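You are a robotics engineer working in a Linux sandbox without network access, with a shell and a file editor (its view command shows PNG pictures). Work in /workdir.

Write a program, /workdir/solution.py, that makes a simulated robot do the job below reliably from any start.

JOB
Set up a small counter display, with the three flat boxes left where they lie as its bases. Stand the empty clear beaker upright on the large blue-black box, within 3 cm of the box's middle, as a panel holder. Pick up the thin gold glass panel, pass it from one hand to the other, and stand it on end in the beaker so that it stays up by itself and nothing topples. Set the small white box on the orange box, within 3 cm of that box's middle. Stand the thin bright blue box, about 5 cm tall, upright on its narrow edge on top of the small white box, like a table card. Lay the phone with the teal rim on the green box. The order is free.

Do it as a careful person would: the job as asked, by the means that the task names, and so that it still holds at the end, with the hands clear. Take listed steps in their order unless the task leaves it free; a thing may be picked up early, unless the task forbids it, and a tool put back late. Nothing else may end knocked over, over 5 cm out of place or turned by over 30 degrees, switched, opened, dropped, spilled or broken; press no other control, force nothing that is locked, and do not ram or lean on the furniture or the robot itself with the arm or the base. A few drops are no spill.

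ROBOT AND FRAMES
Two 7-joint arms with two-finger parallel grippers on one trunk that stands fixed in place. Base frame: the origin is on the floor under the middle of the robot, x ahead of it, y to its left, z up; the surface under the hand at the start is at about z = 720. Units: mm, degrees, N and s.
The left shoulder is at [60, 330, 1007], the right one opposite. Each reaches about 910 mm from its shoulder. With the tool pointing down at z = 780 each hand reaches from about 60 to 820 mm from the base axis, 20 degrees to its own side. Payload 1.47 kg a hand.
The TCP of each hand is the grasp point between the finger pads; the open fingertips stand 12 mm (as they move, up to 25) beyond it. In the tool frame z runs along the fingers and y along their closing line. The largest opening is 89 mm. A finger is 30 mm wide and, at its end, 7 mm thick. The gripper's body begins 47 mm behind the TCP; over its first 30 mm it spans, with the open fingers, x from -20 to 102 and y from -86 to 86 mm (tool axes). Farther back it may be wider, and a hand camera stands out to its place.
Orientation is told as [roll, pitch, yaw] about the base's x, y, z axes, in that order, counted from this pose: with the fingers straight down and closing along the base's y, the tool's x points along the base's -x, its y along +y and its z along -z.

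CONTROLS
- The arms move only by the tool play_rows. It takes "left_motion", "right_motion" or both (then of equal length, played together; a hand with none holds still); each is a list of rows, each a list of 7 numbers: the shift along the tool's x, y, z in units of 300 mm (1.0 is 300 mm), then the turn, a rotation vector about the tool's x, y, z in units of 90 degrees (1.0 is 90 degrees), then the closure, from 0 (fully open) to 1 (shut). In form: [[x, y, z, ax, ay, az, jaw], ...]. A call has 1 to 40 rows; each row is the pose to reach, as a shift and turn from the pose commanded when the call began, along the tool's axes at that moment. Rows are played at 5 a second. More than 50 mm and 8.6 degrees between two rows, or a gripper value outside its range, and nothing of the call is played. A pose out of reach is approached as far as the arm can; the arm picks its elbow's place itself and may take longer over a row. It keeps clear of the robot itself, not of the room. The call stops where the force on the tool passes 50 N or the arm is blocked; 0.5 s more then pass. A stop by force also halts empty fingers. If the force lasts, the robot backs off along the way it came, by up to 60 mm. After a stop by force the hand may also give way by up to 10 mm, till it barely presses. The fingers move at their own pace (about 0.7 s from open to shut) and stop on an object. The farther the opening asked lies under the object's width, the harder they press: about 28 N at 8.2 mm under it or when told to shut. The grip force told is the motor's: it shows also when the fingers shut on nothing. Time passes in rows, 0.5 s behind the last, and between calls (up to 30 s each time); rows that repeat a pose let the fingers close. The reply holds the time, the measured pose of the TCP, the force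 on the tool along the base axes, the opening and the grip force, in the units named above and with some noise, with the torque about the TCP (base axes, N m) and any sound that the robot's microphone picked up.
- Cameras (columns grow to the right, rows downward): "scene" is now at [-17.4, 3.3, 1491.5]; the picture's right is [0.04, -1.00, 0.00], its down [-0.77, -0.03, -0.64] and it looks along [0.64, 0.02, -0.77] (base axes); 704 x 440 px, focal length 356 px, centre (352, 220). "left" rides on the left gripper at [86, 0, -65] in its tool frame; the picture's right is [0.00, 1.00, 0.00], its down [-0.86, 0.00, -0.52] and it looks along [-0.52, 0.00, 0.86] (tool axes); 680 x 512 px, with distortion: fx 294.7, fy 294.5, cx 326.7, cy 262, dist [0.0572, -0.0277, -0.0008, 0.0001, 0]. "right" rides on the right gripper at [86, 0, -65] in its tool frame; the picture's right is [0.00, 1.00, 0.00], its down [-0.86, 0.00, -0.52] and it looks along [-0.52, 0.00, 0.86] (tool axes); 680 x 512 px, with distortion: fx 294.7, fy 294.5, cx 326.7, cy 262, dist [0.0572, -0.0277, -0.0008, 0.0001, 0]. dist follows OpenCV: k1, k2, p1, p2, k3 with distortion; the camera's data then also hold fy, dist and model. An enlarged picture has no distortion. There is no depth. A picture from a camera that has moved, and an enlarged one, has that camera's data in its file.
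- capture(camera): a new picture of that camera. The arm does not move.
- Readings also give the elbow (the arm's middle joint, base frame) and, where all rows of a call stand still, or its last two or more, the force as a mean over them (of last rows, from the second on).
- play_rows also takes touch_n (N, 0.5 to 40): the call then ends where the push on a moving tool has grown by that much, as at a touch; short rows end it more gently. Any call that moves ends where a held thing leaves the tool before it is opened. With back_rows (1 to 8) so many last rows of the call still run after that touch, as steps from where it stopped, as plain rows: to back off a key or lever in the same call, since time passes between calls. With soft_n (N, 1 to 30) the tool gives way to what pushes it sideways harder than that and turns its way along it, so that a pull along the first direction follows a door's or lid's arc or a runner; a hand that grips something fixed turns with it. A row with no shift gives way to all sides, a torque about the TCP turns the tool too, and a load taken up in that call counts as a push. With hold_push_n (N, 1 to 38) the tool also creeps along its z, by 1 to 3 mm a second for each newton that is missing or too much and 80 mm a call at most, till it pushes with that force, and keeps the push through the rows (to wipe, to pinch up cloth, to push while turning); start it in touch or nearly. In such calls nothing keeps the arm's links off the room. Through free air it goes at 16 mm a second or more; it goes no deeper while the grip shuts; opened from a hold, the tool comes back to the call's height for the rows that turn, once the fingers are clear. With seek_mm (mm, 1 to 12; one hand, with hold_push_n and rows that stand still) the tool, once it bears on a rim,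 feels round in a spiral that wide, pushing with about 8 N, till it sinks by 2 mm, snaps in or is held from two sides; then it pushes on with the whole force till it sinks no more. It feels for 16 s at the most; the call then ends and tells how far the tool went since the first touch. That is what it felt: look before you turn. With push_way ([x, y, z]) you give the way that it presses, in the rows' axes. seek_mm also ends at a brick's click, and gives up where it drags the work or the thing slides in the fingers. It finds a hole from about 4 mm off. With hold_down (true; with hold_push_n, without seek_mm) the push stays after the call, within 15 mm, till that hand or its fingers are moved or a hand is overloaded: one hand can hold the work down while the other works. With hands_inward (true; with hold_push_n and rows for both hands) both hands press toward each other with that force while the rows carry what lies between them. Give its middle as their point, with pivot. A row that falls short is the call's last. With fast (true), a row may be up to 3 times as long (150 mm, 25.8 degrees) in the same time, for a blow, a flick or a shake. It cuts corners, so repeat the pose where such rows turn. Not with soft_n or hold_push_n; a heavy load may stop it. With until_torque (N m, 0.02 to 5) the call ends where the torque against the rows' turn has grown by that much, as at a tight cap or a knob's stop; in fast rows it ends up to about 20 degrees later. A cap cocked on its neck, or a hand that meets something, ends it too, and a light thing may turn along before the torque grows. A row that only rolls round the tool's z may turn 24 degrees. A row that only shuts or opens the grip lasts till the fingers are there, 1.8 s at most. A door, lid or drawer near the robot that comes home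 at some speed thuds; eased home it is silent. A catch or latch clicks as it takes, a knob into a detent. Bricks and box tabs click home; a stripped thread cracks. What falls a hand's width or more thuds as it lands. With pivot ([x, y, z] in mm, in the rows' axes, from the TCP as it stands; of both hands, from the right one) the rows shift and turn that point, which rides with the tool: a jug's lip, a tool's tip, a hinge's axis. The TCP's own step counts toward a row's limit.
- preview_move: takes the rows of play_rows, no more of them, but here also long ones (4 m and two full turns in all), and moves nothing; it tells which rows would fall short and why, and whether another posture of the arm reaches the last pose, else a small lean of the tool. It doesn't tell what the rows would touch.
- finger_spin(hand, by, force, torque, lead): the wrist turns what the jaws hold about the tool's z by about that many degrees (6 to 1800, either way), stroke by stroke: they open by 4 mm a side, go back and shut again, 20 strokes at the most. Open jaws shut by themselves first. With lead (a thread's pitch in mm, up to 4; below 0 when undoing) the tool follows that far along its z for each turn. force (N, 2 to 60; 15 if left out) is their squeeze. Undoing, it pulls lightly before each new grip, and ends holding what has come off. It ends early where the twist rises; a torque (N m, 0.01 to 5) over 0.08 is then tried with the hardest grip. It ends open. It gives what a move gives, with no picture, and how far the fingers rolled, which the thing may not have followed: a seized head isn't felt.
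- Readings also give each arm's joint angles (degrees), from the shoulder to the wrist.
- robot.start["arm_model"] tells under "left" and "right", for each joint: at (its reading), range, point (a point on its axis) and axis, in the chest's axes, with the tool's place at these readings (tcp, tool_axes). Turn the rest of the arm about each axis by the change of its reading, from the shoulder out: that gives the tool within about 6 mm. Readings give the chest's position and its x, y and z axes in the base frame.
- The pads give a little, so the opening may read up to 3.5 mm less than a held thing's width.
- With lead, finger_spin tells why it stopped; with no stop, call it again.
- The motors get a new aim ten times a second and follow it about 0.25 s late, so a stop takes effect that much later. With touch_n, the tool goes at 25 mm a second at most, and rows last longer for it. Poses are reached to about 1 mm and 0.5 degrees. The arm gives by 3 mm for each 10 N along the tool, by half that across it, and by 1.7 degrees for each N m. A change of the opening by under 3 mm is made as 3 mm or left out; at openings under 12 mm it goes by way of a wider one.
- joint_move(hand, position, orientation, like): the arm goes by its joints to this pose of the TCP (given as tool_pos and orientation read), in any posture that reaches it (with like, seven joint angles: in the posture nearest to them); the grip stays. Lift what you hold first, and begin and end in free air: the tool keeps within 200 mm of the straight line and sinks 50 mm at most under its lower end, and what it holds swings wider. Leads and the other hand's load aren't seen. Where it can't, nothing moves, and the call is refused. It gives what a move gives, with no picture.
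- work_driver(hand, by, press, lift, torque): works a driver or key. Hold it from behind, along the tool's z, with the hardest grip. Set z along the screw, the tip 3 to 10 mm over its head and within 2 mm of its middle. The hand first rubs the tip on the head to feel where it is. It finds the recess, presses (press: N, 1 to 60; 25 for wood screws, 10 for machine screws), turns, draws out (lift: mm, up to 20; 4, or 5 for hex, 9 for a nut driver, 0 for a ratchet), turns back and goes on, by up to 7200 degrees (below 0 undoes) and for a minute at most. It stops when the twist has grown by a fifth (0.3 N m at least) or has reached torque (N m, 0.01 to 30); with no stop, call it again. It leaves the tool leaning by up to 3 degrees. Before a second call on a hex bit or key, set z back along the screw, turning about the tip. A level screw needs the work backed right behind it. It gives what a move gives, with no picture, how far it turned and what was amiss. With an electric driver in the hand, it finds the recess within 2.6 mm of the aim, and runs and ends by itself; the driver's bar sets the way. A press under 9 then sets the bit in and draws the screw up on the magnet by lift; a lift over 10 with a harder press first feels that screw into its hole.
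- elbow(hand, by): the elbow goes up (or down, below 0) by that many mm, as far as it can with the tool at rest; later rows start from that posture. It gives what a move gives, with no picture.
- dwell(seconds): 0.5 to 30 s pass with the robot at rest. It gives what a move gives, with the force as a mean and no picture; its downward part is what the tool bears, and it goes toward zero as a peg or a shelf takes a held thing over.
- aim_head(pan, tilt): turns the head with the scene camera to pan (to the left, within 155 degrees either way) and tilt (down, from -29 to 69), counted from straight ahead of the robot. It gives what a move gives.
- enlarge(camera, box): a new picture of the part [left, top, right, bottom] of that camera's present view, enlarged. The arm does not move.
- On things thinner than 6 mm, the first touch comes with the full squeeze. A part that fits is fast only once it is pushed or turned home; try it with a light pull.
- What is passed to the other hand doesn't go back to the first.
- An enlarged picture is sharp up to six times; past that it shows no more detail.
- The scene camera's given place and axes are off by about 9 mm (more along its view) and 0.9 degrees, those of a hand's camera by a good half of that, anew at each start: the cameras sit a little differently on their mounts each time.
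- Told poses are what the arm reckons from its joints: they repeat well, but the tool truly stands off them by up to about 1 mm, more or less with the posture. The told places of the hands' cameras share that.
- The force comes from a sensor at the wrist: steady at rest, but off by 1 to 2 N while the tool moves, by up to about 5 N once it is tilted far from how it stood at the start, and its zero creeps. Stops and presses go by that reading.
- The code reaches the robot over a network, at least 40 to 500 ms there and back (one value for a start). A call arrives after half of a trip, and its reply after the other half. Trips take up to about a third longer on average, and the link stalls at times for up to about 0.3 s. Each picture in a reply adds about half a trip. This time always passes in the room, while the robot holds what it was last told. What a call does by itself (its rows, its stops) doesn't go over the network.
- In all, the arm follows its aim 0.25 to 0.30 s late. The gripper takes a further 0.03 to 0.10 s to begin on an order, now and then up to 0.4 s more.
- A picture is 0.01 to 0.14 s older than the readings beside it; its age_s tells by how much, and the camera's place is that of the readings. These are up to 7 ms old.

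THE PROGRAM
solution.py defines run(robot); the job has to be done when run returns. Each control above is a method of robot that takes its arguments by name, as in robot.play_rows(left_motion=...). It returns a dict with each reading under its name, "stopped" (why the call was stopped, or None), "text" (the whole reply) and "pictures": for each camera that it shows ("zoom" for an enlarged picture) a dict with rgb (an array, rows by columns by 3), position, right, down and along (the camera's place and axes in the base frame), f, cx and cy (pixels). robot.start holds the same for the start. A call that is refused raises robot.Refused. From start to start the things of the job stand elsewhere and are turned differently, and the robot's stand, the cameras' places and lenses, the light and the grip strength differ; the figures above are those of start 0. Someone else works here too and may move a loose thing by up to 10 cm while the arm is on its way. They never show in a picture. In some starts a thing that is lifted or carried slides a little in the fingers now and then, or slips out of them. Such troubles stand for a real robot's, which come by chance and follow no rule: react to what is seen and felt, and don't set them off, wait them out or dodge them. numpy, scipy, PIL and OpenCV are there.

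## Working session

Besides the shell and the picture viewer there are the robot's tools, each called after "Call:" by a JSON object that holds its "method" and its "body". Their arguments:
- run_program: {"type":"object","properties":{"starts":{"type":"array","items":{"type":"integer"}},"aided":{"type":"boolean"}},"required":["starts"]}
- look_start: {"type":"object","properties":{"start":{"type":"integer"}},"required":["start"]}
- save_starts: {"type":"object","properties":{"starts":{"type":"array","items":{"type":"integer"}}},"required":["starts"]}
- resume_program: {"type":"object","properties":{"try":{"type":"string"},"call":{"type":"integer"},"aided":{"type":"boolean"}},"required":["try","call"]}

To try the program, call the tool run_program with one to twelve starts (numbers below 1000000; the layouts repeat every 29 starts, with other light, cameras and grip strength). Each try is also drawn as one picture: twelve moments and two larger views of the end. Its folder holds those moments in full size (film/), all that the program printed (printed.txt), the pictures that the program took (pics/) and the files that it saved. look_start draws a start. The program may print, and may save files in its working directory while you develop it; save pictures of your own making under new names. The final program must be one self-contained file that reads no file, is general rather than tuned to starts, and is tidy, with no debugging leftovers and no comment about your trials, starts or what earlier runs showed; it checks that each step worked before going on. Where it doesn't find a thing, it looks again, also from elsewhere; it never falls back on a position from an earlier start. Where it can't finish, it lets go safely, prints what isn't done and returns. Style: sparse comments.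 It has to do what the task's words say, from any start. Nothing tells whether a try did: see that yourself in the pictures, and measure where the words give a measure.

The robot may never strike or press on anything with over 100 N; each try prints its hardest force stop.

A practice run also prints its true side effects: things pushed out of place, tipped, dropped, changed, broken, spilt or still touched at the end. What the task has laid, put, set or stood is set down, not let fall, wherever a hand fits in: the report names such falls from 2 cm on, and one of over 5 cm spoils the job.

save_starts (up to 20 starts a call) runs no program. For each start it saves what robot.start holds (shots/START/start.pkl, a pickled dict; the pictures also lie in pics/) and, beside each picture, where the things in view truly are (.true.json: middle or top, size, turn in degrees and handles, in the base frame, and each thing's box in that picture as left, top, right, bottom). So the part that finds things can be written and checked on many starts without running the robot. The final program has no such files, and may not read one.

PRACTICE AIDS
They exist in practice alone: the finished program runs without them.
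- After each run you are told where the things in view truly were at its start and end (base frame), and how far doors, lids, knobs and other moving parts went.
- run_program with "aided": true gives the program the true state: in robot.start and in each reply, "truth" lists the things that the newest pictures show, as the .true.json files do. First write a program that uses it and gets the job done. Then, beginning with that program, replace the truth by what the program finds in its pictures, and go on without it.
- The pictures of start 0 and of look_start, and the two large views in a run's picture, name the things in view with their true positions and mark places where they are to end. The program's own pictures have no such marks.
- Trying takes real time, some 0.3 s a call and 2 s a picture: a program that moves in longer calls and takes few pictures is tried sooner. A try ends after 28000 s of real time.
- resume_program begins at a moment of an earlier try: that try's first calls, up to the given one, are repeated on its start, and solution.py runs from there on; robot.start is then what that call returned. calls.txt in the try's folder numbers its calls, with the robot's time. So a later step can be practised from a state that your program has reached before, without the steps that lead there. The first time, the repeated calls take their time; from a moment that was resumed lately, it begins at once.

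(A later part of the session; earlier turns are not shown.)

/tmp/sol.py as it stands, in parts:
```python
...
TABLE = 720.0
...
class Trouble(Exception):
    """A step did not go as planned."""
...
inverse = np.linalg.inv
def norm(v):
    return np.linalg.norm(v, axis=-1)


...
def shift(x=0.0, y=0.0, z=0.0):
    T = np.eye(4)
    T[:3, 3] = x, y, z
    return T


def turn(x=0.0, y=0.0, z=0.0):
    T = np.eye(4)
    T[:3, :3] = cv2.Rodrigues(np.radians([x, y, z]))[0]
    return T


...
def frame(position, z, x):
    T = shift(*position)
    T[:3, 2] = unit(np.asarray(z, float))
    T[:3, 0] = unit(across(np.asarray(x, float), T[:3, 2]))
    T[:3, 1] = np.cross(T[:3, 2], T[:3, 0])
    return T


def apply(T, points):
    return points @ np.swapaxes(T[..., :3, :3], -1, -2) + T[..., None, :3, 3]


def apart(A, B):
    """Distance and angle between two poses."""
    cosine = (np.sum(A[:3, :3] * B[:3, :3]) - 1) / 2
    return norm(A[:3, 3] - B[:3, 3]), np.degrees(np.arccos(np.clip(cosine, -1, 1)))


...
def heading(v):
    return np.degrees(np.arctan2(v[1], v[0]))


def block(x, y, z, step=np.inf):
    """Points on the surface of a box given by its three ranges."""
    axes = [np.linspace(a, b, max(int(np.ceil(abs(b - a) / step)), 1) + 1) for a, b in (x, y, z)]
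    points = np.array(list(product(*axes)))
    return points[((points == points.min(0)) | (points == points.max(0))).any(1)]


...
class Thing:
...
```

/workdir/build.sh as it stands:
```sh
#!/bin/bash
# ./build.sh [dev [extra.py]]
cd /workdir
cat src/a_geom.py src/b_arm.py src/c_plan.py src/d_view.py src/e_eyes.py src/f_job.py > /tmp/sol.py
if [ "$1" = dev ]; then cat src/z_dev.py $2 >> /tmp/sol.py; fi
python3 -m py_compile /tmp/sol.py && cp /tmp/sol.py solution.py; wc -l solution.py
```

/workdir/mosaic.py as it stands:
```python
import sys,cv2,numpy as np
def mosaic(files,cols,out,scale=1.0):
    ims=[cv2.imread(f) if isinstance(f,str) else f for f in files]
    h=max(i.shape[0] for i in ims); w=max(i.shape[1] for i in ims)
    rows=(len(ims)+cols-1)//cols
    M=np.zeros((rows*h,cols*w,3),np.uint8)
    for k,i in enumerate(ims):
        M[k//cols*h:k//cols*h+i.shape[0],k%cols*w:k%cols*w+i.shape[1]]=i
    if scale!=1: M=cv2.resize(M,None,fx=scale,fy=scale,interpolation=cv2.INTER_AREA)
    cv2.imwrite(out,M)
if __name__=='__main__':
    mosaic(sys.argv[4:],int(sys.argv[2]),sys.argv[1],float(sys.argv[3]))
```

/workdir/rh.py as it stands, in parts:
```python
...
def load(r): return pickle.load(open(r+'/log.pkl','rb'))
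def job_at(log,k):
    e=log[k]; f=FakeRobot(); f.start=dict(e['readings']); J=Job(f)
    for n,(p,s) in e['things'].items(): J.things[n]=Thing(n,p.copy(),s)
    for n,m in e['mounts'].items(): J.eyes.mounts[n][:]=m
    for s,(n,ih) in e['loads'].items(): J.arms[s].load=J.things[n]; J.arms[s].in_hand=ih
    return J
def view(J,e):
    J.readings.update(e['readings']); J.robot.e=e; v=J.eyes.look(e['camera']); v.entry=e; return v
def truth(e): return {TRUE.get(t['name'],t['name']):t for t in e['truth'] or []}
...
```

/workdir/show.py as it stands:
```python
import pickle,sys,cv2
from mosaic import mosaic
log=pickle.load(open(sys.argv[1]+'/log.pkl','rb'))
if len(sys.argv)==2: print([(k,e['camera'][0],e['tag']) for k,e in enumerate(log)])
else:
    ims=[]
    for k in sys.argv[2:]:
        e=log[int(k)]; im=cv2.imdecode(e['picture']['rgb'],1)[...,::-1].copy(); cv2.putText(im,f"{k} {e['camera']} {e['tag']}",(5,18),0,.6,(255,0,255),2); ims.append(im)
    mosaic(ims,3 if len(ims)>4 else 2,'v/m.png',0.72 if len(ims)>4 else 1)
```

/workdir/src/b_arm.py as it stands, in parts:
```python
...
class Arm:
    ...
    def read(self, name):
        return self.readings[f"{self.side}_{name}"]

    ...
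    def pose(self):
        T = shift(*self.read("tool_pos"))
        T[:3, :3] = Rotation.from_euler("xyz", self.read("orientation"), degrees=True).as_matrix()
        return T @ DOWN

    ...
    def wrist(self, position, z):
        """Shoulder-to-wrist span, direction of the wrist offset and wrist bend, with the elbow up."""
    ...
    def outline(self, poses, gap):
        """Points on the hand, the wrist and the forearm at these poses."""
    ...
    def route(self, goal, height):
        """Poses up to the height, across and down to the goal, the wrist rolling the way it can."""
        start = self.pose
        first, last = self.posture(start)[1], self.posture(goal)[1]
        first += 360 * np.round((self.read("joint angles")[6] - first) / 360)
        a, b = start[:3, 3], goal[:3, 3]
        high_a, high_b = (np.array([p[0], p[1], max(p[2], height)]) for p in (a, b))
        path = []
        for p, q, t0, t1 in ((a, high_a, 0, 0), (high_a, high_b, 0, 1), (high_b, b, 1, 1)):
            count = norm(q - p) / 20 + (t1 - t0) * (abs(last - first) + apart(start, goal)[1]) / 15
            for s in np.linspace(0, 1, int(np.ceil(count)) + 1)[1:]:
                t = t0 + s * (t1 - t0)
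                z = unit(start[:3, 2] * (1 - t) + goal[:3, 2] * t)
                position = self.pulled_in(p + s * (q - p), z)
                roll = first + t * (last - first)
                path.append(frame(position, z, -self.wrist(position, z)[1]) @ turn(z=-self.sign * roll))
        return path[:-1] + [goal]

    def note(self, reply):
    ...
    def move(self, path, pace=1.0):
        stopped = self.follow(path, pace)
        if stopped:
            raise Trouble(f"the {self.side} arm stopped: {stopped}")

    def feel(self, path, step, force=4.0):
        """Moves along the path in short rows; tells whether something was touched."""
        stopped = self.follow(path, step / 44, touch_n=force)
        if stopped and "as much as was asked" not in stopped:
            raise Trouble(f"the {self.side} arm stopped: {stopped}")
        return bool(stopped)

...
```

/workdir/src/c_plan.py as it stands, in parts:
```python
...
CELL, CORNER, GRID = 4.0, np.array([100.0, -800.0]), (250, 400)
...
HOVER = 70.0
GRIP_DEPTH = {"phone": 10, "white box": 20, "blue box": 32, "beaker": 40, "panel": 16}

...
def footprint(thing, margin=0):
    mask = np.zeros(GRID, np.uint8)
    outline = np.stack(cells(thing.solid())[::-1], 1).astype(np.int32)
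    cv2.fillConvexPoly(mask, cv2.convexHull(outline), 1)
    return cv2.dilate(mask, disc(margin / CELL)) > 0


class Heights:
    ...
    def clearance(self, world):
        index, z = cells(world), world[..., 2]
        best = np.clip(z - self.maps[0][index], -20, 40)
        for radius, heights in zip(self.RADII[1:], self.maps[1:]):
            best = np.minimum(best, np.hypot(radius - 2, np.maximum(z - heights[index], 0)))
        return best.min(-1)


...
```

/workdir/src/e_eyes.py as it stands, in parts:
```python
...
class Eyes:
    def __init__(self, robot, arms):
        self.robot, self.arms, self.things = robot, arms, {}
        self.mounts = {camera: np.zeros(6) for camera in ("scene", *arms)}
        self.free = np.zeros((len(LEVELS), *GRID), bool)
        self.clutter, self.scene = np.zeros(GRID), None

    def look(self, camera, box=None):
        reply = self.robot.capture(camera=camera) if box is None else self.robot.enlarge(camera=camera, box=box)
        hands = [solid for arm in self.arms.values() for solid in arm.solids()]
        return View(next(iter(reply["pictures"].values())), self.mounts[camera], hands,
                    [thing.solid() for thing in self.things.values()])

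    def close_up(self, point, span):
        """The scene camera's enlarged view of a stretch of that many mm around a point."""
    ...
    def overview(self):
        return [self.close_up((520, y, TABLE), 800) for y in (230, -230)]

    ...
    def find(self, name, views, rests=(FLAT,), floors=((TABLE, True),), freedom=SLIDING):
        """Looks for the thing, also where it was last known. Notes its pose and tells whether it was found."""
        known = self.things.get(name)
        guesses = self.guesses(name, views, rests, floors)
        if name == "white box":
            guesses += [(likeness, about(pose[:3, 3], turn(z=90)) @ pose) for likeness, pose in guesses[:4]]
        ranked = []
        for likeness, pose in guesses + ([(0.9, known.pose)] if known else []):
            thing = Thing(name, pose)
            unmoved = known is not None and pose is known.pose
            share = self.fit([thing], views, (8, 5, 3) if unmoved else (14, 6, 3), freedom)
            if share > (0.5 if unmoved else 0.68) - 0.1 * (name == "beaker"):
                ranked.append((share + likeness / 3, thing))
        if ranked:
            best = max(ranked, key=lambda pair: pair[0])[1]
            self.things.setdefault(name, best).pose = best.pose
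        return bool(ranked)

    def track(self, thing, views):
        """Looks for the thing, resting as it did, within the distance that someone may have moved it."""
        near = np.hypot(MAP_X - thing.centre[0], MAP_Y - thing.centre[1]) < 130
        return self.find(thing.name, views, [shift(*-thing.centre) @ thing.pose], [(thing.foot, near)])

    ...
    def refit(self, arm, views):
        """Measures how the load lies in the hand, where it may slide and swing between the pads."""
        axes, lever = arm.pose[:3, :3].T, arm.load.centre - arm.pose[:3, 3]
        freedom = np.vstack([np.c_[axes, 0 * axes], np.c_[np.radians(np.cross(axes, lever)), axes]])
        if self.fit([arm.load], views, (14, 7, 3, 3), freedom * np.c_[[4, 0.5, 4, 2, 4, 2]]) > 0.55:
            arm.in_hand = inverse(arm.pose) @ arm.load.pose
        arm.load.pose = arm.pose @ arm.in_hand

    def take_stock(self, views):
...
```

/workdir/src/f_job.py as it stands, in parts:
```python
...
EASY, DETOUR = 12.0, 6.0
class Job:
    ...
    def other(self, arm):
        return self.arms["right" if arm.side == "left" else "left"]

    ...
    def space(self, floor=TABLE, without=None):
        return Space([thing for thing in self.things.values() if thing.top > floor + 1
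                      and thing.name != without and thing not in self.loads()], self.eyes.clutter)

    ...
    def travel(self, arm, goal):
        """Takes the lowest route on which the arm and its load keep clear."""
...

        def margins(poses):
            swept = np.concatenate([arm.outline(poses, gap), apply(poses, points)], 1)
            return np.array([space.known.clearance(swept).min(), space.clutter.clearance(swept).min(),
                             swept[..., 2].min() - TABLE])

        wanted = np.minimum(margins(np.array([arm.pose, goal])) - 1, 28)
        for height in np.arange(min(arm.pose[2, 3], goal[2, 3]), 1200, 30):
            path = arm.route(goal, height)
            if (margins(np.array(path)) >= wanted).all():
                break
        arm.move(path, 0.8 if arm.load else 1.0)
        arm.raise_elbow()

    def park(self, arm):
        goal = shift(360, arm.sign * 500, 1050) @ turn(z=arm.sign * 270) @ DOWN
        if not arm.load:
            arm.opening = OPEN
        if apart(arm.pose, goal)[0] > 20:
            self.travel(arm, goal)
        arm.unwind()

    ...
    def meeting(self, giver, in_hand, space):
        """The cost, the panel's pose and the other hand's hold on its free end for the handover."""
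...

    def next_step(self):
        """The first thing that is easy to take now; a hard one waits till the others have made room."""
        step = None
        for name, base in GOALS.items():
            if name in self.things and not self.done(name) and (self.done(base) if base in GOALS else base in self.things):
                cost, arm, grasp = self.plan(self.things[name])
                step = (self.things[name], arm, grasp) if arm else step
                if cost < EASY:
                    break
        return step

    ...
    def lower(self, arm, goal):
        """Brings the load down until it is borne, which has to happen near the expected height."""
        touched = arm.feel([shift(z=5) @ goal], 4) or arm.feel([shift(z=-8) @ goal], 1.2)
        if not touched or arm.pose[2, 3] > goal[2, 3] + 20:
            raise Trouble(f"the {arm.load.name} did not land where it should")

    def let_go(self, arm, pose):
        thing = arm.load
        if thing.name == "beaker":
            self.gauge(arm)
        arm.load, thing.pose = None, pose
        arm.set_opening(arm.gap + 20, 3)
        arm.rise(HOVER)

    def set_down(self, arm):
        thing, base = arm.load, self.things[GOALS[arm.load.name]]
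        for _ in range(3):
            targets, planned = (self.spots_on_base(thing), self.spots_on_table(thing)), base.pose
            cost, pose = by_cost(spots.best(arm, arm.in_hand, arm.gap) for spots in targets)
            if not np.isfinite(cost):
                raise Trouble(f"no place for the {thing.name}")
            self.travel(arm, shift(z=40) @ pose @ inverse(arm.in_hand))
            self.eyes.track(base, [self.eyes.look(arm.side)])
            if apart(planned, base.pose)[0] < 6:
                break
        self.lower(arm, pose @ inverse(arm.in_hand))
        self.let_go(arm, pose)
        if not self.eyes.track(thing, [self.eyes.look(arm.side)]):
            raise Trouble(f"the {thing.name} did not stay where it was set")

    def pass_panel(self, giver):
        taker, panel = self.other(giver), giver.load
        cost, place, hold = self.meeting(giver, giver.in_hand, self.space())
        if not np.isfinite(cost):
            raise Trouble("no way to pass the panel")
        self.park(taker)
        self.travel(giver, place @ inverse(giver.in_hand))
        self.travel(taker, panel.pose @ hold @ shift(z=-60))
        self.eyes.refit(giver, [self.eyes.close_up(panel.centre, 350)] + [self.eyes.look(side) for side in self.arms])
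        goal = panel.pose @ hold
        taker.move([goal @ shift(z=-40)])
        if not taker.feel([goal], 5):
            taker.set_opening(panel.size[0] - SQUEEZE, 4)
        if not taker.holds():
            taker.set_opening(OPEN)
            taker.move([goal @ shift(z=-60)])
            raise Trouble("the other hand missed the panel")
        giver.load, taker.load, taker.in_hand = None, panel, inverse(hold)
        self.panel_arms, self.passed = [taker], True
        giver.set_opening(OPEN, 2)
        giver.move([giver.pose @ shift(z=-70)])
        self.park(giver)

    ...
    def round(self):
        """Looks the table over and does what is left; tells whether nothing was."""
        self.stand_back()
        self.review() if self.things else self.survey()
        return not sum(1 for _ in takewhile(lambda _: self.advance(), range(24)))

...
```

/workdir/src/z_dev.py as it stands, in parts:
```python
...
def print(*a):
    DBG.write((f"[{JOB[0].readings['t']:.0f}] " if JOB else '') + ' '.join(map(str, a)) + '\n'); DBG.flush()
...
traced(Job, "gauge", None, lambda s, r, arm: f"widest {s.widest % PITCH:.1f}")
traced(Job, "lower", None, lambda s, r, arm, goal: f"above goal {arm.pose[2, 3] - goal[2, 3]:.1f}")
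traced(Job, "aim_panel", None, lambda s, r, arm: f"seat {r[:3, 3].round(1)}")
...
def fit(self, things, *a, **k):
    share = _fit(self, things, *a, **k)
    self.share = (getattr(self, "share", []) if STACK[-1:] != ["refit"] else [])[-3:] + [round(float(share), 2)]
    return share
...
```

```bash
cd /workdir && for r in runs/014_*; do echo "$r: $(grep 'above goal' $r/dbg.txt | awk '{print $NF}' | tr '\n' ' ') | $(grep -c Setback $r/dbg.txt)"; grep "< refit" $r/dbg.txt | head -3 | sed 's/.*ERR/   ERR/' | cut -c1-120; done; ls runs/014_start24; cat runs/014_start24/printed.txt | head
```

```text
runs/014_start0: 0.3 2.7 0.2 1.0 1.4  | 0
   ERR [0.6, 0.7, 1.7] share [0.72] in hand [-49.1   0.7  12. ] [170.   -4.  -90.2] 
   ERR [1.3, 0.5, -0.2] share [0.94] in hand [-1.  -0.4 68.3] [-90.1  -0.2 -89.1] 
runs/014_start1: -0.0 -0.0 -0.2 0.2  | 0
   ERR [-2.0, 2.6, 1.6] share [0.72] in hand [42.1  0.3 17.6] [161.1  -3.1  91.7] 
   ERR [0.8, 0.2, -0.7] share [0.82] in hand [-0.6 -0.5 71. ] [-91.1   0.3 -89.7] 
runs/014_start11: -0.6 0.8 -0.6 0.4  | 1
   ERR [0.7, 1.3, 0.1] share [0.93] in hand [39.5  0.2 19. ] [159.8  -3.8  91.3] 
   ERR [0.3, 1.3, 1.2] share [0.96] in hand [ 0.6 -0.5 64.6] [-89.8   0.4 -89.2] 
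runs/014_start13: -0.7 5.3 0.1 0.4  | 0
   ERR [-0.8, -0.8, -0.9] share [0.94] in hand [-34.3   3.2  40.2] [134.5  -5.  -89.6] 
   ERR [-1.0, 0.7, 0.9] share [0.93] in hand [-2.2  0.4 65.5] [-88.   -0.3 -90.5] 
runs/014_start15: -0.1 -0.2 0.6 -0.7  | 0
   ERR [-0.1, 0.4, -1.0] share [0.96] in hand [-39.8   1.5  35.8] [141.8  -3.4 -89.2] 
   ERR [0.1, -3.2, -1.7] share [0.68] in hand [-3.1 -1.  68.5] [-89.6   1.1 -84.6] 
runs/014_start17: 0.2 -1.1 0.3 -0.8  | 1
   ERR [-0.1, 0.0, -1.9] share [0.95] in hand [-42.4   3.5  38.7] [141.8  -4.8 -91.1] 
   ERR [-0.2, 0.5, 0.2] share [0.98] in hand [ 0.6 -0.2 65.2] [-89.7   0.2 -89.5] 
runs/014_start18: -0.8 0.7 0.2 0.1 3.6  | 0
   ERR [-0.5, 0.0, 0.5] share [0.77] in hand [-44.8  -0.7  12.1] [170.4  -0.7 -89.1] 
   ERR [-1.5, -1.0, 1.2] share [0.95] in hand [-3.5 -0.9 67.7] [-86.9   0.4 -89.4] 
   ERR [-0.4, -1.4, 1.4] share [0.88] in hand [-3.6 -1.2 67.4] [-87.    0.3 -89.4] 
runs/014_start24: 0.2 -0.3 0.9  | 11
   ERR [2.7, -7.8, 18.9] share [0.37] in hand [-39.6   0.   17.7] [160.   0. -90.] 
   ERR [2.7, -7.5, 18.9] share [0.37] in hand [-39.6   0.   17.7] [160.   0. -90.] 
   ERR [3.2, -9.2, 23.2] share [0.37] in hand [-39.6   0.   17.7] [160.   0. -90.] 
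runs/014_start28: 0.9 0.6 0.1 0.8  | 1
   ERR [-0.1, 1.0, -1.7] share [0.88] in hand [38.2 -0.  10.5] [176.3  -2.2  90. ] 
   ERR [1.5, 0.8, -0.8] share [0.9] in hand [ 0.9  1.3 67.8] [-91.   -0.7 -89.9] 
runs/014_start4: 0.3 -0.2 0.0 0.1 0.1  | 0
   ERR [-1.6, 0.6, 1.2] share [0.7] in hand [-39.9   1.3  11.1] [170.1  -4.  -90.1] 
   ERR [0.4, -0.6, 0.1] share [0.91] in hand [ 0.8  0.5 68. ] [-90.8  -0.8 -89.2] 
runs/014_start7: 0.6 0.6 9.2 6.3  | 1
runs/014_start8: 0.3 -0.8 -0.5 0.9  | 0
   ERR [0.6, -0.8, -1.4] share [0.9] in hand [-38.5   2.8  36.4] [141.3  -5.2 -90.2] 
   ERR [0.9, -0.3, 2.1] share [0.88] in hand [ 1.5 -1.4 63.2] [-89.6   0.8 -88.8] 
calls.txt
dbg.txt
film
film.png
log.pkl
pics
printed.txt
solution.py
```

```bash
cd /workdir && python3 show.py runs/014_start24 9 10 25 26 27 29
```

```text
(no output)
```

View /workdir/v/m.png

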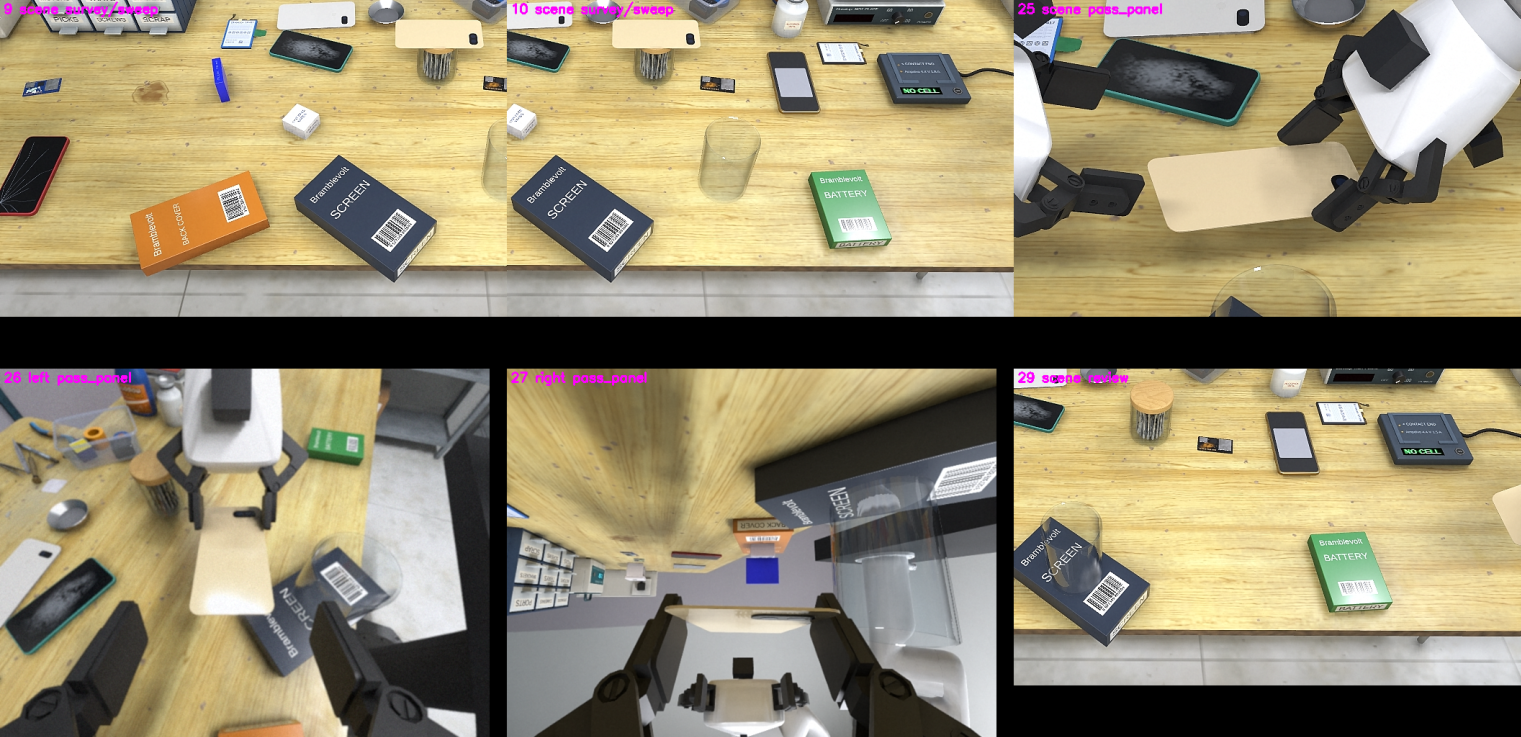

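```bash
cd /workdir && cp -r src src_014 && python3 - <<'EOF'
import re
def sub(f, a, b):
    s = open(f).read(); assert s.count(a) == 1, (f, a, s.count(a)); open(f, 'w').write(s.replace(a, b))
# A: legs
sub('src/b_arm.py', '''        """Poses up to the height, across and down to the goal, the wrist rolling the way it can."""''',
    '''        """Three legs of poses: up to the height, across and down to the goal, the wrist rolling the way it can."""''')
sub('src/b_arm.py', '''        path = []
        for p, q, t0, t1 in ((a, high_a, 0, 0), (high_a, high_b, 0, 1), (high_b, b, 1, 1)):
            count = norm(q - p) / 20 + (t1 - t0) * (abs(last - first) + apart(start, goal)[1]) / 15
            for s in np.linspace(0, 1, int(np.ceil(count)) + 1)[1:]:
''', '''        legs = [], [], []
        for leg, (p, q, t0, t1) in zip(legs, ((a, high_a, 0, 0), (high_a, high_b, 0, 1), (high_b, b, 1, 1))):
            count = norm(q - p) / 20 + (t1 - t0) * (abs(last - first) + apart(start, goal)[1]) / 15
            for s in np.linspace(0, 1, int(np.ceil(count)) + 1):
''')
sub('src/b_arm.py', '''                path.append(frame(position, z, -self.wrist(position, z)[1]) @ turn(z=-self.sign * roll))
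        return path[:-1] + [goal]
''', '''                leg.append(frame(position, z, -self.wrist(position, z)[1]) @ turn(z=-self.sign * roll))
        return legs
''')
sub('src/f_job.py', '''
        def margins(poses):
            swept = np.concatenate([arm.outline(poses, gap), apply(poses, points)], 1)
            return np.array([space.known.clearance(swept).min(), space.clutter.clearance(swept).min(),
                             swept[..., 2].min() - TABLE])

        wanted = np.minimum(margins(np.array([arm.pose, goal])) - 1, 28)
        for height in np.arange(min(arm.pose[2, 3], goal[2, 3]), 1200, 30):
            path = arm.route(goal, height)
            if (margins(np.array(path)) >= wanted).all():
                break
        arm.move(path, 0.8 if arm.load else 1.0)
''', '''        for height in np.arange(min(arm.pose[2, 3], goal[2, 3]), 1200, 20):
            up, over, down = arm.route(goal, height)
            swept = np.concatenate([arm.outline(np.array(over), gap), apply(np.array(over), points)], 1).reshape(-1, 3)
            if min(space.known.clearance(swept), space.clutter.clearance(swept) + 10, swept[:, 2].min() - TABLE) > 26:
                break
        arm.move([*up, *over, *down][1:-1] + [goal], 0.8 if arm.load else 1.0)
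''')
sub('src/f_job.py', '''    def next_step(self):
        """The first thing that is easy to take now; a hard one waits till the others have made room."""
''', '''    def covered(self, thing):
        return any((footprint(thing, 12) & footprint(other)).any() for other in self.things.values() if other.foot > thing.top - 1)

    def next_step(self):
        """The first thing that is easy to take now; a hard one waits till the others have made room."""
''')
sub('src/f_job.py', '''                if cost < EASY:
''', '''                if cost < EASY and not self.covered(self.things[name]):
''')
# B: refit
sub('src/e_eyes.py', '''        axes, lever = arm.pose[:3, :3].T, arm.load.centre - arm.pose[:3, 3]
        freedom = np.vstack([np.c_[axes, 0 * axes], np.c_[np.radians(np.cross(axes, lever)), axes]])
        if self.fit([arm.load], views, (14, 7, 3, 3), freedom * np.c_[[4, 0.5, 4, 2, 4, 2]]) > 0.55:
            arm.in_hand = inverse(arm.pose) @ arm.load.pose
        arm.load.pose = arm.pose @ arm.in_hand
''', '''        tool, axes, best = arm.pose, arm.pose[:3, :3].T, (0.5, arm.load.pose)
        for swing, sunk in product((0, -8, 8, -16, 16, -26, 26, -38, 38, -52, 52), (0, 10)):
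            thing = Thing(arm.load.name, shift(z=-sunk) @ tool @ turn(y=swing) @ arm.in_hand)
            freedom = np.block([[axes, 0 * axes], [np.radians(np.cross(axes, thing.centre - tool[:3, 3])), axes]])
            share = self.fit([thing], views, (12, 7, 3, 3), freedom * np.c_[[4, 0.5, 4, 2, 4, 2]])
            best = max(best, (share - abs(swing) / 400, thing.pose), key=lambda pair: pair[0])
        arm.load.pose, arm.in_hand = best[1], inverse(tool) @ best[1]
''')
sub('src/f_job.py', '''        cost, place, hold = self.meeting(giver, giver.in_hand, self.space())
        if not np.isfinite(cost):
            raise Trouble("no way to pass the panel")
        self.park(taker)
        self.travel(giver, place @ inverse(giver.in_hand))
        self.travel(taker, panel.pose @ hold @ shift(z=-60))
        self.eyes.refit(giver, [self.eyes.close_up(panel.centre, 350)] + [self.eyes.look(side) for side in self.arms])
''', '''        for _ in range(3):
            cost, place, hold = self.meeting(giver, giver.in_hand, self.space())
            if not np.isfinite(cost):
                raise Trouble("no way to pass the panel")
            self.park(taker)
            self.travel(giver, place @ inverse(giver.in_hand))
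            self.travel(taker, place @ hold @ shift(z=-60))
            self.eyes.refit(giver, [self.eyes.close_up(panel.centre, 350)] + [self.eyes.look(side) for side in self.arms])
            if apart(place, panel.pose)[1] < 10:
                break
''')
# D
sub('src/f_job.py', '''        """Brings the load down until it is borne, which has to happen near the expected height."""
        touched = arm.feel([shift(z=5) @ goal], 4) or arm.feel([shift(z=-8) @ goal], 1.2)
        if not touched or arm.pose[2, 3] > goal[2, 3] + 20:
            raise Trouble(f"the {arm.load.name} did not land where it should")
''', '''        """Brings the load down until it is borne; one that hangs askew is pressed level. Tells whether it has landed."""
        touched = arm.feel([shift(z=5) @ goal], 4) or arm.feel([shift(z=-8) @ goal], 1.2)
        if arm.pose[2, 3] > goal[2, 3] + 6:
            arm.feel([shift(z=-3) @ goal], 2, 9)
        return touched and arm.pose[2, 3] < goal[2, 3] + 30
''')
sub('src/f_job.py', '''        self.lower(arm, pose @ inverse(arm.in_hand))
        self.let_go(arm, pose)
        if not self.eyes.track(thing''', '''        if not self.lower(arm, pose @ inverse(arm.in_hand)):
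            raise Trouble(f"the {thing.name} did not land where it should")
        self.let_go(arm, pose)
        if not self.eyes.track(thing''')
# E
sub('src/e_eyes.py', "self.clutter, self.scene = np.zeros(GRID), None", "self.clutter, self.bare, self.scene = np.zeros(GRID), np.zeros(GRID, np.uint8), None")
sub('src/e_eyes.py', "self.close_up((520, y, TABLE), 800)", "self.close_up((580, y, TABLE), 850)")
sub('src/e_eyes.py', "[(0.9, known.pose)]", "[(1.1, known.pose)]")
sub('src/c_plan.py', '"panel": 16}', '"panel": 21}')
sub('src/z_dev.py', '''lambda s, r, arm, goal: f"above goal''', '''lambda s, r, arm, goal: f"{r} above goal''')
EOF
cat > t_refit.py <<'EOF'
from rh import *
import glob
for r in sys.argv[1:]:
    log=load(r); k=0
    while k<len(log):
        e=log[k]
        if e['tag']=='pass_panel' or e['tag'].endswith('aim_panel'):
            n=3 if e['tag']=='pass_panel' else 2
            J=job_at(log,k); arm=[a for a in J.arms.values() if a.load][0]; vs=[view(J,x) for x in log[k:k+n]]
            tr={}
            for x in log[k:k+n]: tr.update(truth(x))
            t0=time.time(); old=arm.in_hand; J.eyes.refit(arm,vs); p=arm.load.pose; t=tr['panel']
            share=J.eyes.fit([Thing('panel',p.copy())],vs,(3,),0.001*np.eye(6))
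            tilt=np.degrees(np.arccos(abs(p[2,2])))
            print(r[-7:],e['tag'][-9:],k,'err',(p[:3,3]-t['centre']).round(1),'tilt %.1f/%s'%(tilt,t.get('tilt')),'yaw %.1f/%s'%(heading(p[:3,1]),t['yaw']),'moved',np.round(apart(old,arm.in_hand),1),'share %.2f cpu %.1f'%(share,time.time()-t0))
            k+=n
        else: k+=1
EOF
export OMP_NUM_THREADS=1 OPENBLAS_NUM_THREADS=1; python3 t_refit.py runs/014_start*
```

```text
_start0 ass_panel 21 err [ 1.5  0.2 -1.8] tilt 45.6/45 yaw 69.9/71.0 moved [3.8 1.2] share 0.75 cpu 0.8
_start0 aim_panel 24 err [ 1.5  0.5 -0.3] tilt 89.7/90 yaw -36.7/-55.0 moved [2.5 0.9] share 0.94 cpu 0.6
_start1 ass_panel 31 err [-2.1  2.6  1.6] tilt 30.8/30 yaw 109.2/109.0 moved [2.5 1.4] share 0.72 cpu 0.7
_start1 aim_panel 34 err [ 0.8  0.2 -0.7] tilt 88.9/89 yaw -85.3/-82.0 moved [4.9 1.2] share 0.82 cpu 0.5
start11 ass_panel 29 err [ 0.6  1.2 -0. ] tilt 30.3/31 yaw 109.8/110.0 moved [1.4 1. ] share 0.93 cpu 0.7
start11 aim_panel 32 err [0.4 1.3 1. ] tilt 89.7/90 yaw 130.0/128.0 moved [1.6 0.9] share 0.96 cpu 0.5
start13 ass_panel 24 err [-0.8 -0.8 -0.9] tilt 15.4/15 yaw 73.3/73.0 moved [3.6 3.4] share 0.94 cpu 0.7
start13 aim_panel 27 err [-1.   0.7  0.9] tilt 88.1/92 yaw -90.9/-99.0 moved [2.4 2. ] share 0.93 cpu 0.4
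start15 ass_panel 24 err [ 0.   0.4 -1.1] tilt 29.7/30 yaw 91.5/92.0 moved [2.3 1.6] share 0.95 cpu 0.7
start15 aim_panel 27 err [ 0.4 -0.5 -0.1] tilt 89.5/90 yaw 41.8/53.0 moved [1.  1.4] share 0.72 cpu 0.5
start17 ass_panel 29 err [-0.1  0.  -1.9] tilt 29.6/30 yaw 74.3/75.0 moved [4.3 3.8] share 0.95 cpu 0.6
start17 aim_panel 32 err [-0.3  0.5 -0.1] tilt 90.0/90 yaw -132.7/-117.0 moved [0.8 0.6] share 0.99 cpu 0.5
start18 ass_panel 27 err [-0.4  0.1  0.4] tilt 45.4/45 yaw 88.7/90.0 moved [3.7 1.2] share 0.77 cpu 0.7
start18 aim_panel 30 err [-1.5 -1.   1.2] tilt 87.0/93 yaw -163.7/-158.0 moved [3.9 3.2] share 0.95 cpu 0.8
start18 aim_panel 32 err [-0.2 -1.3  1.1] tilt 89.6/90 yaw 27.9/1.0 moved [0.5 0.2] share 0.89 cpu 0.5
start24 ass_panel 25 err [-0.7  1.4  0.5] tilt 12.4/13 yaw 109.7/110.0 moved [20.8 17.7] share 0.93 cpu 0.7
start24 ass_panel 32 err [-0.6  1.5  0.3] tilt 12.5/13 yaw 109.3/110.0 moved [20.9 17.7] share 0.93 cpu 0.8
start24 ass_panel 39 err [-0.   0.4 -1. ] tilt 5.5/6 yaw 109.8/110.0 moved [26.2 24.8] share 0.81 cpu 0.7
start24 ass_panel 46 err [ 0.3  1.1 -0.7] tilt 5.6/6 yaw 109.4/110.0 moved [25.9 24.7] share 0.83 cpu 0.9
start24 ass_panel 53 err [-0.   1.3 -0.3] tilt 3.0/3 yaw 109.4/110.0 moved [28.4 27.4] share 0.75 cpu 0.8
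start24 ass_panel 60 err [0.  1.3 0.1] tilt 6.4/7 yaw 109.2/110.0 moved [25.3 23.6] share 0.93 cpu 0.7
start28 ass_panel 25 err [-0.1  1.  -1.6] tilt 41.2/41 yaw 110.5/110.0 moved [8.2 3.8] share 0.89 cpu 0.7
start28 aim_panel 28 err [ 1.5  0.8 -0.8] tilt 89.1/90 yaw -17.5/-8.0 moved [2.3 1.2] share 0.90 cpu 0.5
_start4 ass_panel 22 err [-1.6  0.6  1.2] tilt 45.0/45 yaw 71.0/70.0 moved [2.1 1.2] share 0.69 cpu 0.9
_start4 aim_panel 25 err [ 0.4 -0.6  0.1] tilt 89.1/90 yaw -4.9/-31.0 moved [2.  1.4] share 0.91 cpu 0.5
_start8 ass_panel 21 err [ 0.7 -0.8 -1.5] tilt 29.2/30 yaw 94.3/96.0 moved [3.7 3.8] share 0.90 cpu 0.6
_start8 aim_panel 24 err [ 0.9 -0.3  2. ] tilt 89.6/90 yaw -115.9/-123.0 moved [3.6 1.5] share 0.88 cpu 0.5
```

```bash
cd /workdir && export OMP_NUM_THREADS=1 OPENBLAS_NUM_THREADS=1; (python3 fake.py $(seq 0 14) > /tmp/f1.txt 2>&1 &) ; python3 fake.py $(seq 15 28) > /tmp/f2.txt 2>&1; sleep 20; cat /tmp/f1.txt /tmp/f2.txt | cut -c1-220
```

```text
0 | beake l 0.0 (0.0)  [phone 36] | white l 0.2 (0.2)  [phone 36] | blue  l 0.2 (0.2)  [phone 36] | panel r 5.6 (0.8)  [phone 15] | phone l 14.6 (6.8) -> [510, -175, 724] | phone r 1.2 (0.2)  t 258 cpu 23
1 | beake l 0.0 (0.0)  [phone 16] | white l 0.2 (0.2)  [phone 16] | blue  l 0.2 (0.2)  [phone 16] | panel r 7.0 (2.3)  | phone r 10.0 (7.4)  t 239 cpu 15
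2 | beake r 0.0 (0.0)  | phone l 2.7 (0.8)  | white l 0.2 (0.2)  | blue  l 0.2 (0.2)  [panel 14] | panel r 13.5 (5.8)  t 226 cpu 7
3 | beake l 0.0 (0.0)  | phone l 4.0 (2.6)  | white l 0.5 (0.2)  | blue  l 0.7 (0.0)  | panel r 2.8 (0.2)  t 232 cpu 10
4 | beake l 0.0 (0.0)  [phone 33] | white l 0.2 (0.2)  [phone 33] | blue  l 0.2 (0.2)  [phone 33] | panel r 5.6 (0.8)  [phone 14] | phone l 14.4 (0.9) -> [560, -150, 724] | phone r 0.2 (0.2)  t 264 cpu 11
5 | beake r 0.0 (0.0)  | phone r 1.4 (0.8)  | white l 0.8 (0.0)  | blue  l 0.2 (0.0)  [panel 14] | panel r 13.5 (5.8)  t 230 cpu 8
6 | beake l 0.0 (0.0)  | phone l 1.7 (0.9)  | white l 1.3 (0.8)  | blue  l 0.2 (0.0)  [panel 16] | panel r 15.8 (7.2)  t 227 cpu 6
7 | beake r 0.0 (0.0)  | white l 0.2 (0.2)  | blue  l 0.0 (0.0)  [panel 14] | panel r 13.5 (5.8)  | phone l 8.5 (5.1)  t 233 cpu 8
8 | beake r 0.0 (0.0)  [phone 13] | white l 0.9 (0.2)  [phone 13] | blue  l 0.2 (0.2)  [phone 13] [panel 14] | panel r 13.5 (5.8)  [phone 13] | phone l 13.4 (7.8)  t 228 cpu 8
9 | beake r 0.0 (0.0)  | phone r 9.9 (2.6)  | white l 2.5 (0.8)  | blue  l 0.0 (0.0)  | panel r 11.8 (4.7)  t 232 cpu 16
10 | beake r 0.1 (0.0)  | white l 0.2 (0.2)  | blue  l 0.2 (0.0)  | panel r 11.5 (5.3)  [phone 18] | phone r 17.9 (6.6)  t 244 cpu 18
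11 | beake l 0.0 (0.0)  | phone l 0.8 (0.2)  | white l 0.4 (0.2)  | blue  l 0.2 (0.2)  | panel l 7.0 (2.3)  t 214 cpu 12
12 | beake l 0.0 (0.0)  | phone r 2.3 (1.6)  | white l 0.2 (0.2)  | blue  l 0.8 (0.0)  | panel r 5.6 (0.8)  t 244 cpu 13
13 | beake l 0.0 (0.0)  | phone l 3.9 (3.1)  | white l 0.5 (0.2)  | blue  l 0.2 (0.2)  [panel 16] | panel r 15.8 (7.2)  t 216 cpu 5
14 | beake l 0.0 (0.0)  | white l 0.2 (0.2)  | blue  l 0.2 (0.2)  | panel r 5.6 (0.8)  | phone r 0.9 (0.9)  t 248 cpu 9
15 | beake r 0.0 (0.0)  | phone l 2.3 (1.6)  | white l 0.2 (0.2)  | blue  l 8.6 (6.1)  [panel 14] | panel r 13.5 (5.8)  t 241 cpu 11
16 | beake r 0.0 (0.0)  [phone 15] | white l 0.2 (0.2)  [phone 15] | blue  l 0.2 (0.2)  [phone 15] [panel 14] | panel r 13.5 (5.8)  | phone r 5.8 (5.1)  t 226 cpu 12
17 | beake r 0.0 (0.0)  | phone l 1.8 (0.8)  | white l 0.2 (0.2)  | blue  l 0.2 (0.2)  [panel 14] | panel r 13.5 (5.8)  t 220 cpu 14
18 | beake l 0.2 (0.2)  | phone l 6.6 (0.0) -> [560, -125, 724] | phone r 0.2 (0.2)  | white l 0.2 (0.2)  | blue  l 0.2 (0.2)  | panel r 4.4 (0.2)  t 273 cpu 9
19 | beake r 0.0 (0.0)  | phone r 1.4 (0.0)  | white l 0.2 (0.2)  | blue  l 1.1 (0.0)  [panel 14] | panel r 13.5 (5.8)  t 253 cpu 6
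20 | beake r 0.0 (0.0)  | phone l 4.5 (1.9)  | white r 6.1 (0.2)  | blue  l 0.2 (0.2)  [panel 14] | panel r 13.5 (5.8)  t 244 cpu 5
21 | beake l 0.0 (0.0)  | phone l 3.3 (0.9)  | white r 0.7 (0.2)  | blue  l 0.2 (0.2)  | panel r 3.1 (0.2)  t 243 cpu 7
22 | beake l 0.0 (0.0)  | phone l 9.6 (3.2)  | white l 0.8 (0.2)  | blue  l 0.2 (0.2)  | panel r 5.7 (0.8)  t 233 cpu 12
23 | beake l 0.0 (0.0)  | white l 0.3 (0.2)  | blue  l 0.2 (0.2)  | panel r 2.8 (0.2)  | phone r 2.8 (1.9)  t 234 cpu 15
24 | beake l 0.0 (0.0)  [phone 21] | white l 0.4 (0.2)  [phone 21] | blue  l 0.2 (0.2)  [phone 21] | panel r 5.6 (0.8)  [phone 21] | phone l 21.5 (19.0)  t 227 cpu 10
25 | beake l 0.0 (0.0)  | phone r 0.9 (0.2)  | white l 0.7 (0.2)  | blue  l 0.2 (0.2)  | panel r 5.6 (0.8)  t 236 cpu 16
26 | beake r 0.0 (0.0)  | phone r 5.5 (2.2)  | white l 0.2 (0.2)  | blue  l 0.2 (0.2)  [panel 14] | panel r 13.5 (5.8)  t 222 cpu 13
27 | beake r 0.0 (0.0)  | phone r 4.6 (3.8)  | white l 0.8 (0.2)  | blue  l 0.2 (0.2)  | panel r 11.8 (4.7)  t 230 cpu 13
28 | beake l 0.2 (0.2)  [phone 21] | white l 0.2 (0.2)  [phone 21] | blue  l 0.1 (0.0)  [phone 21] | panel r 4.4 (0.2)  [phone 26] | phone l 25.5 (19.7)  t 225 cpu 11
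```

```bash
cd /workdir && ./build.sh dev
```

```text
1390 solution.py
```

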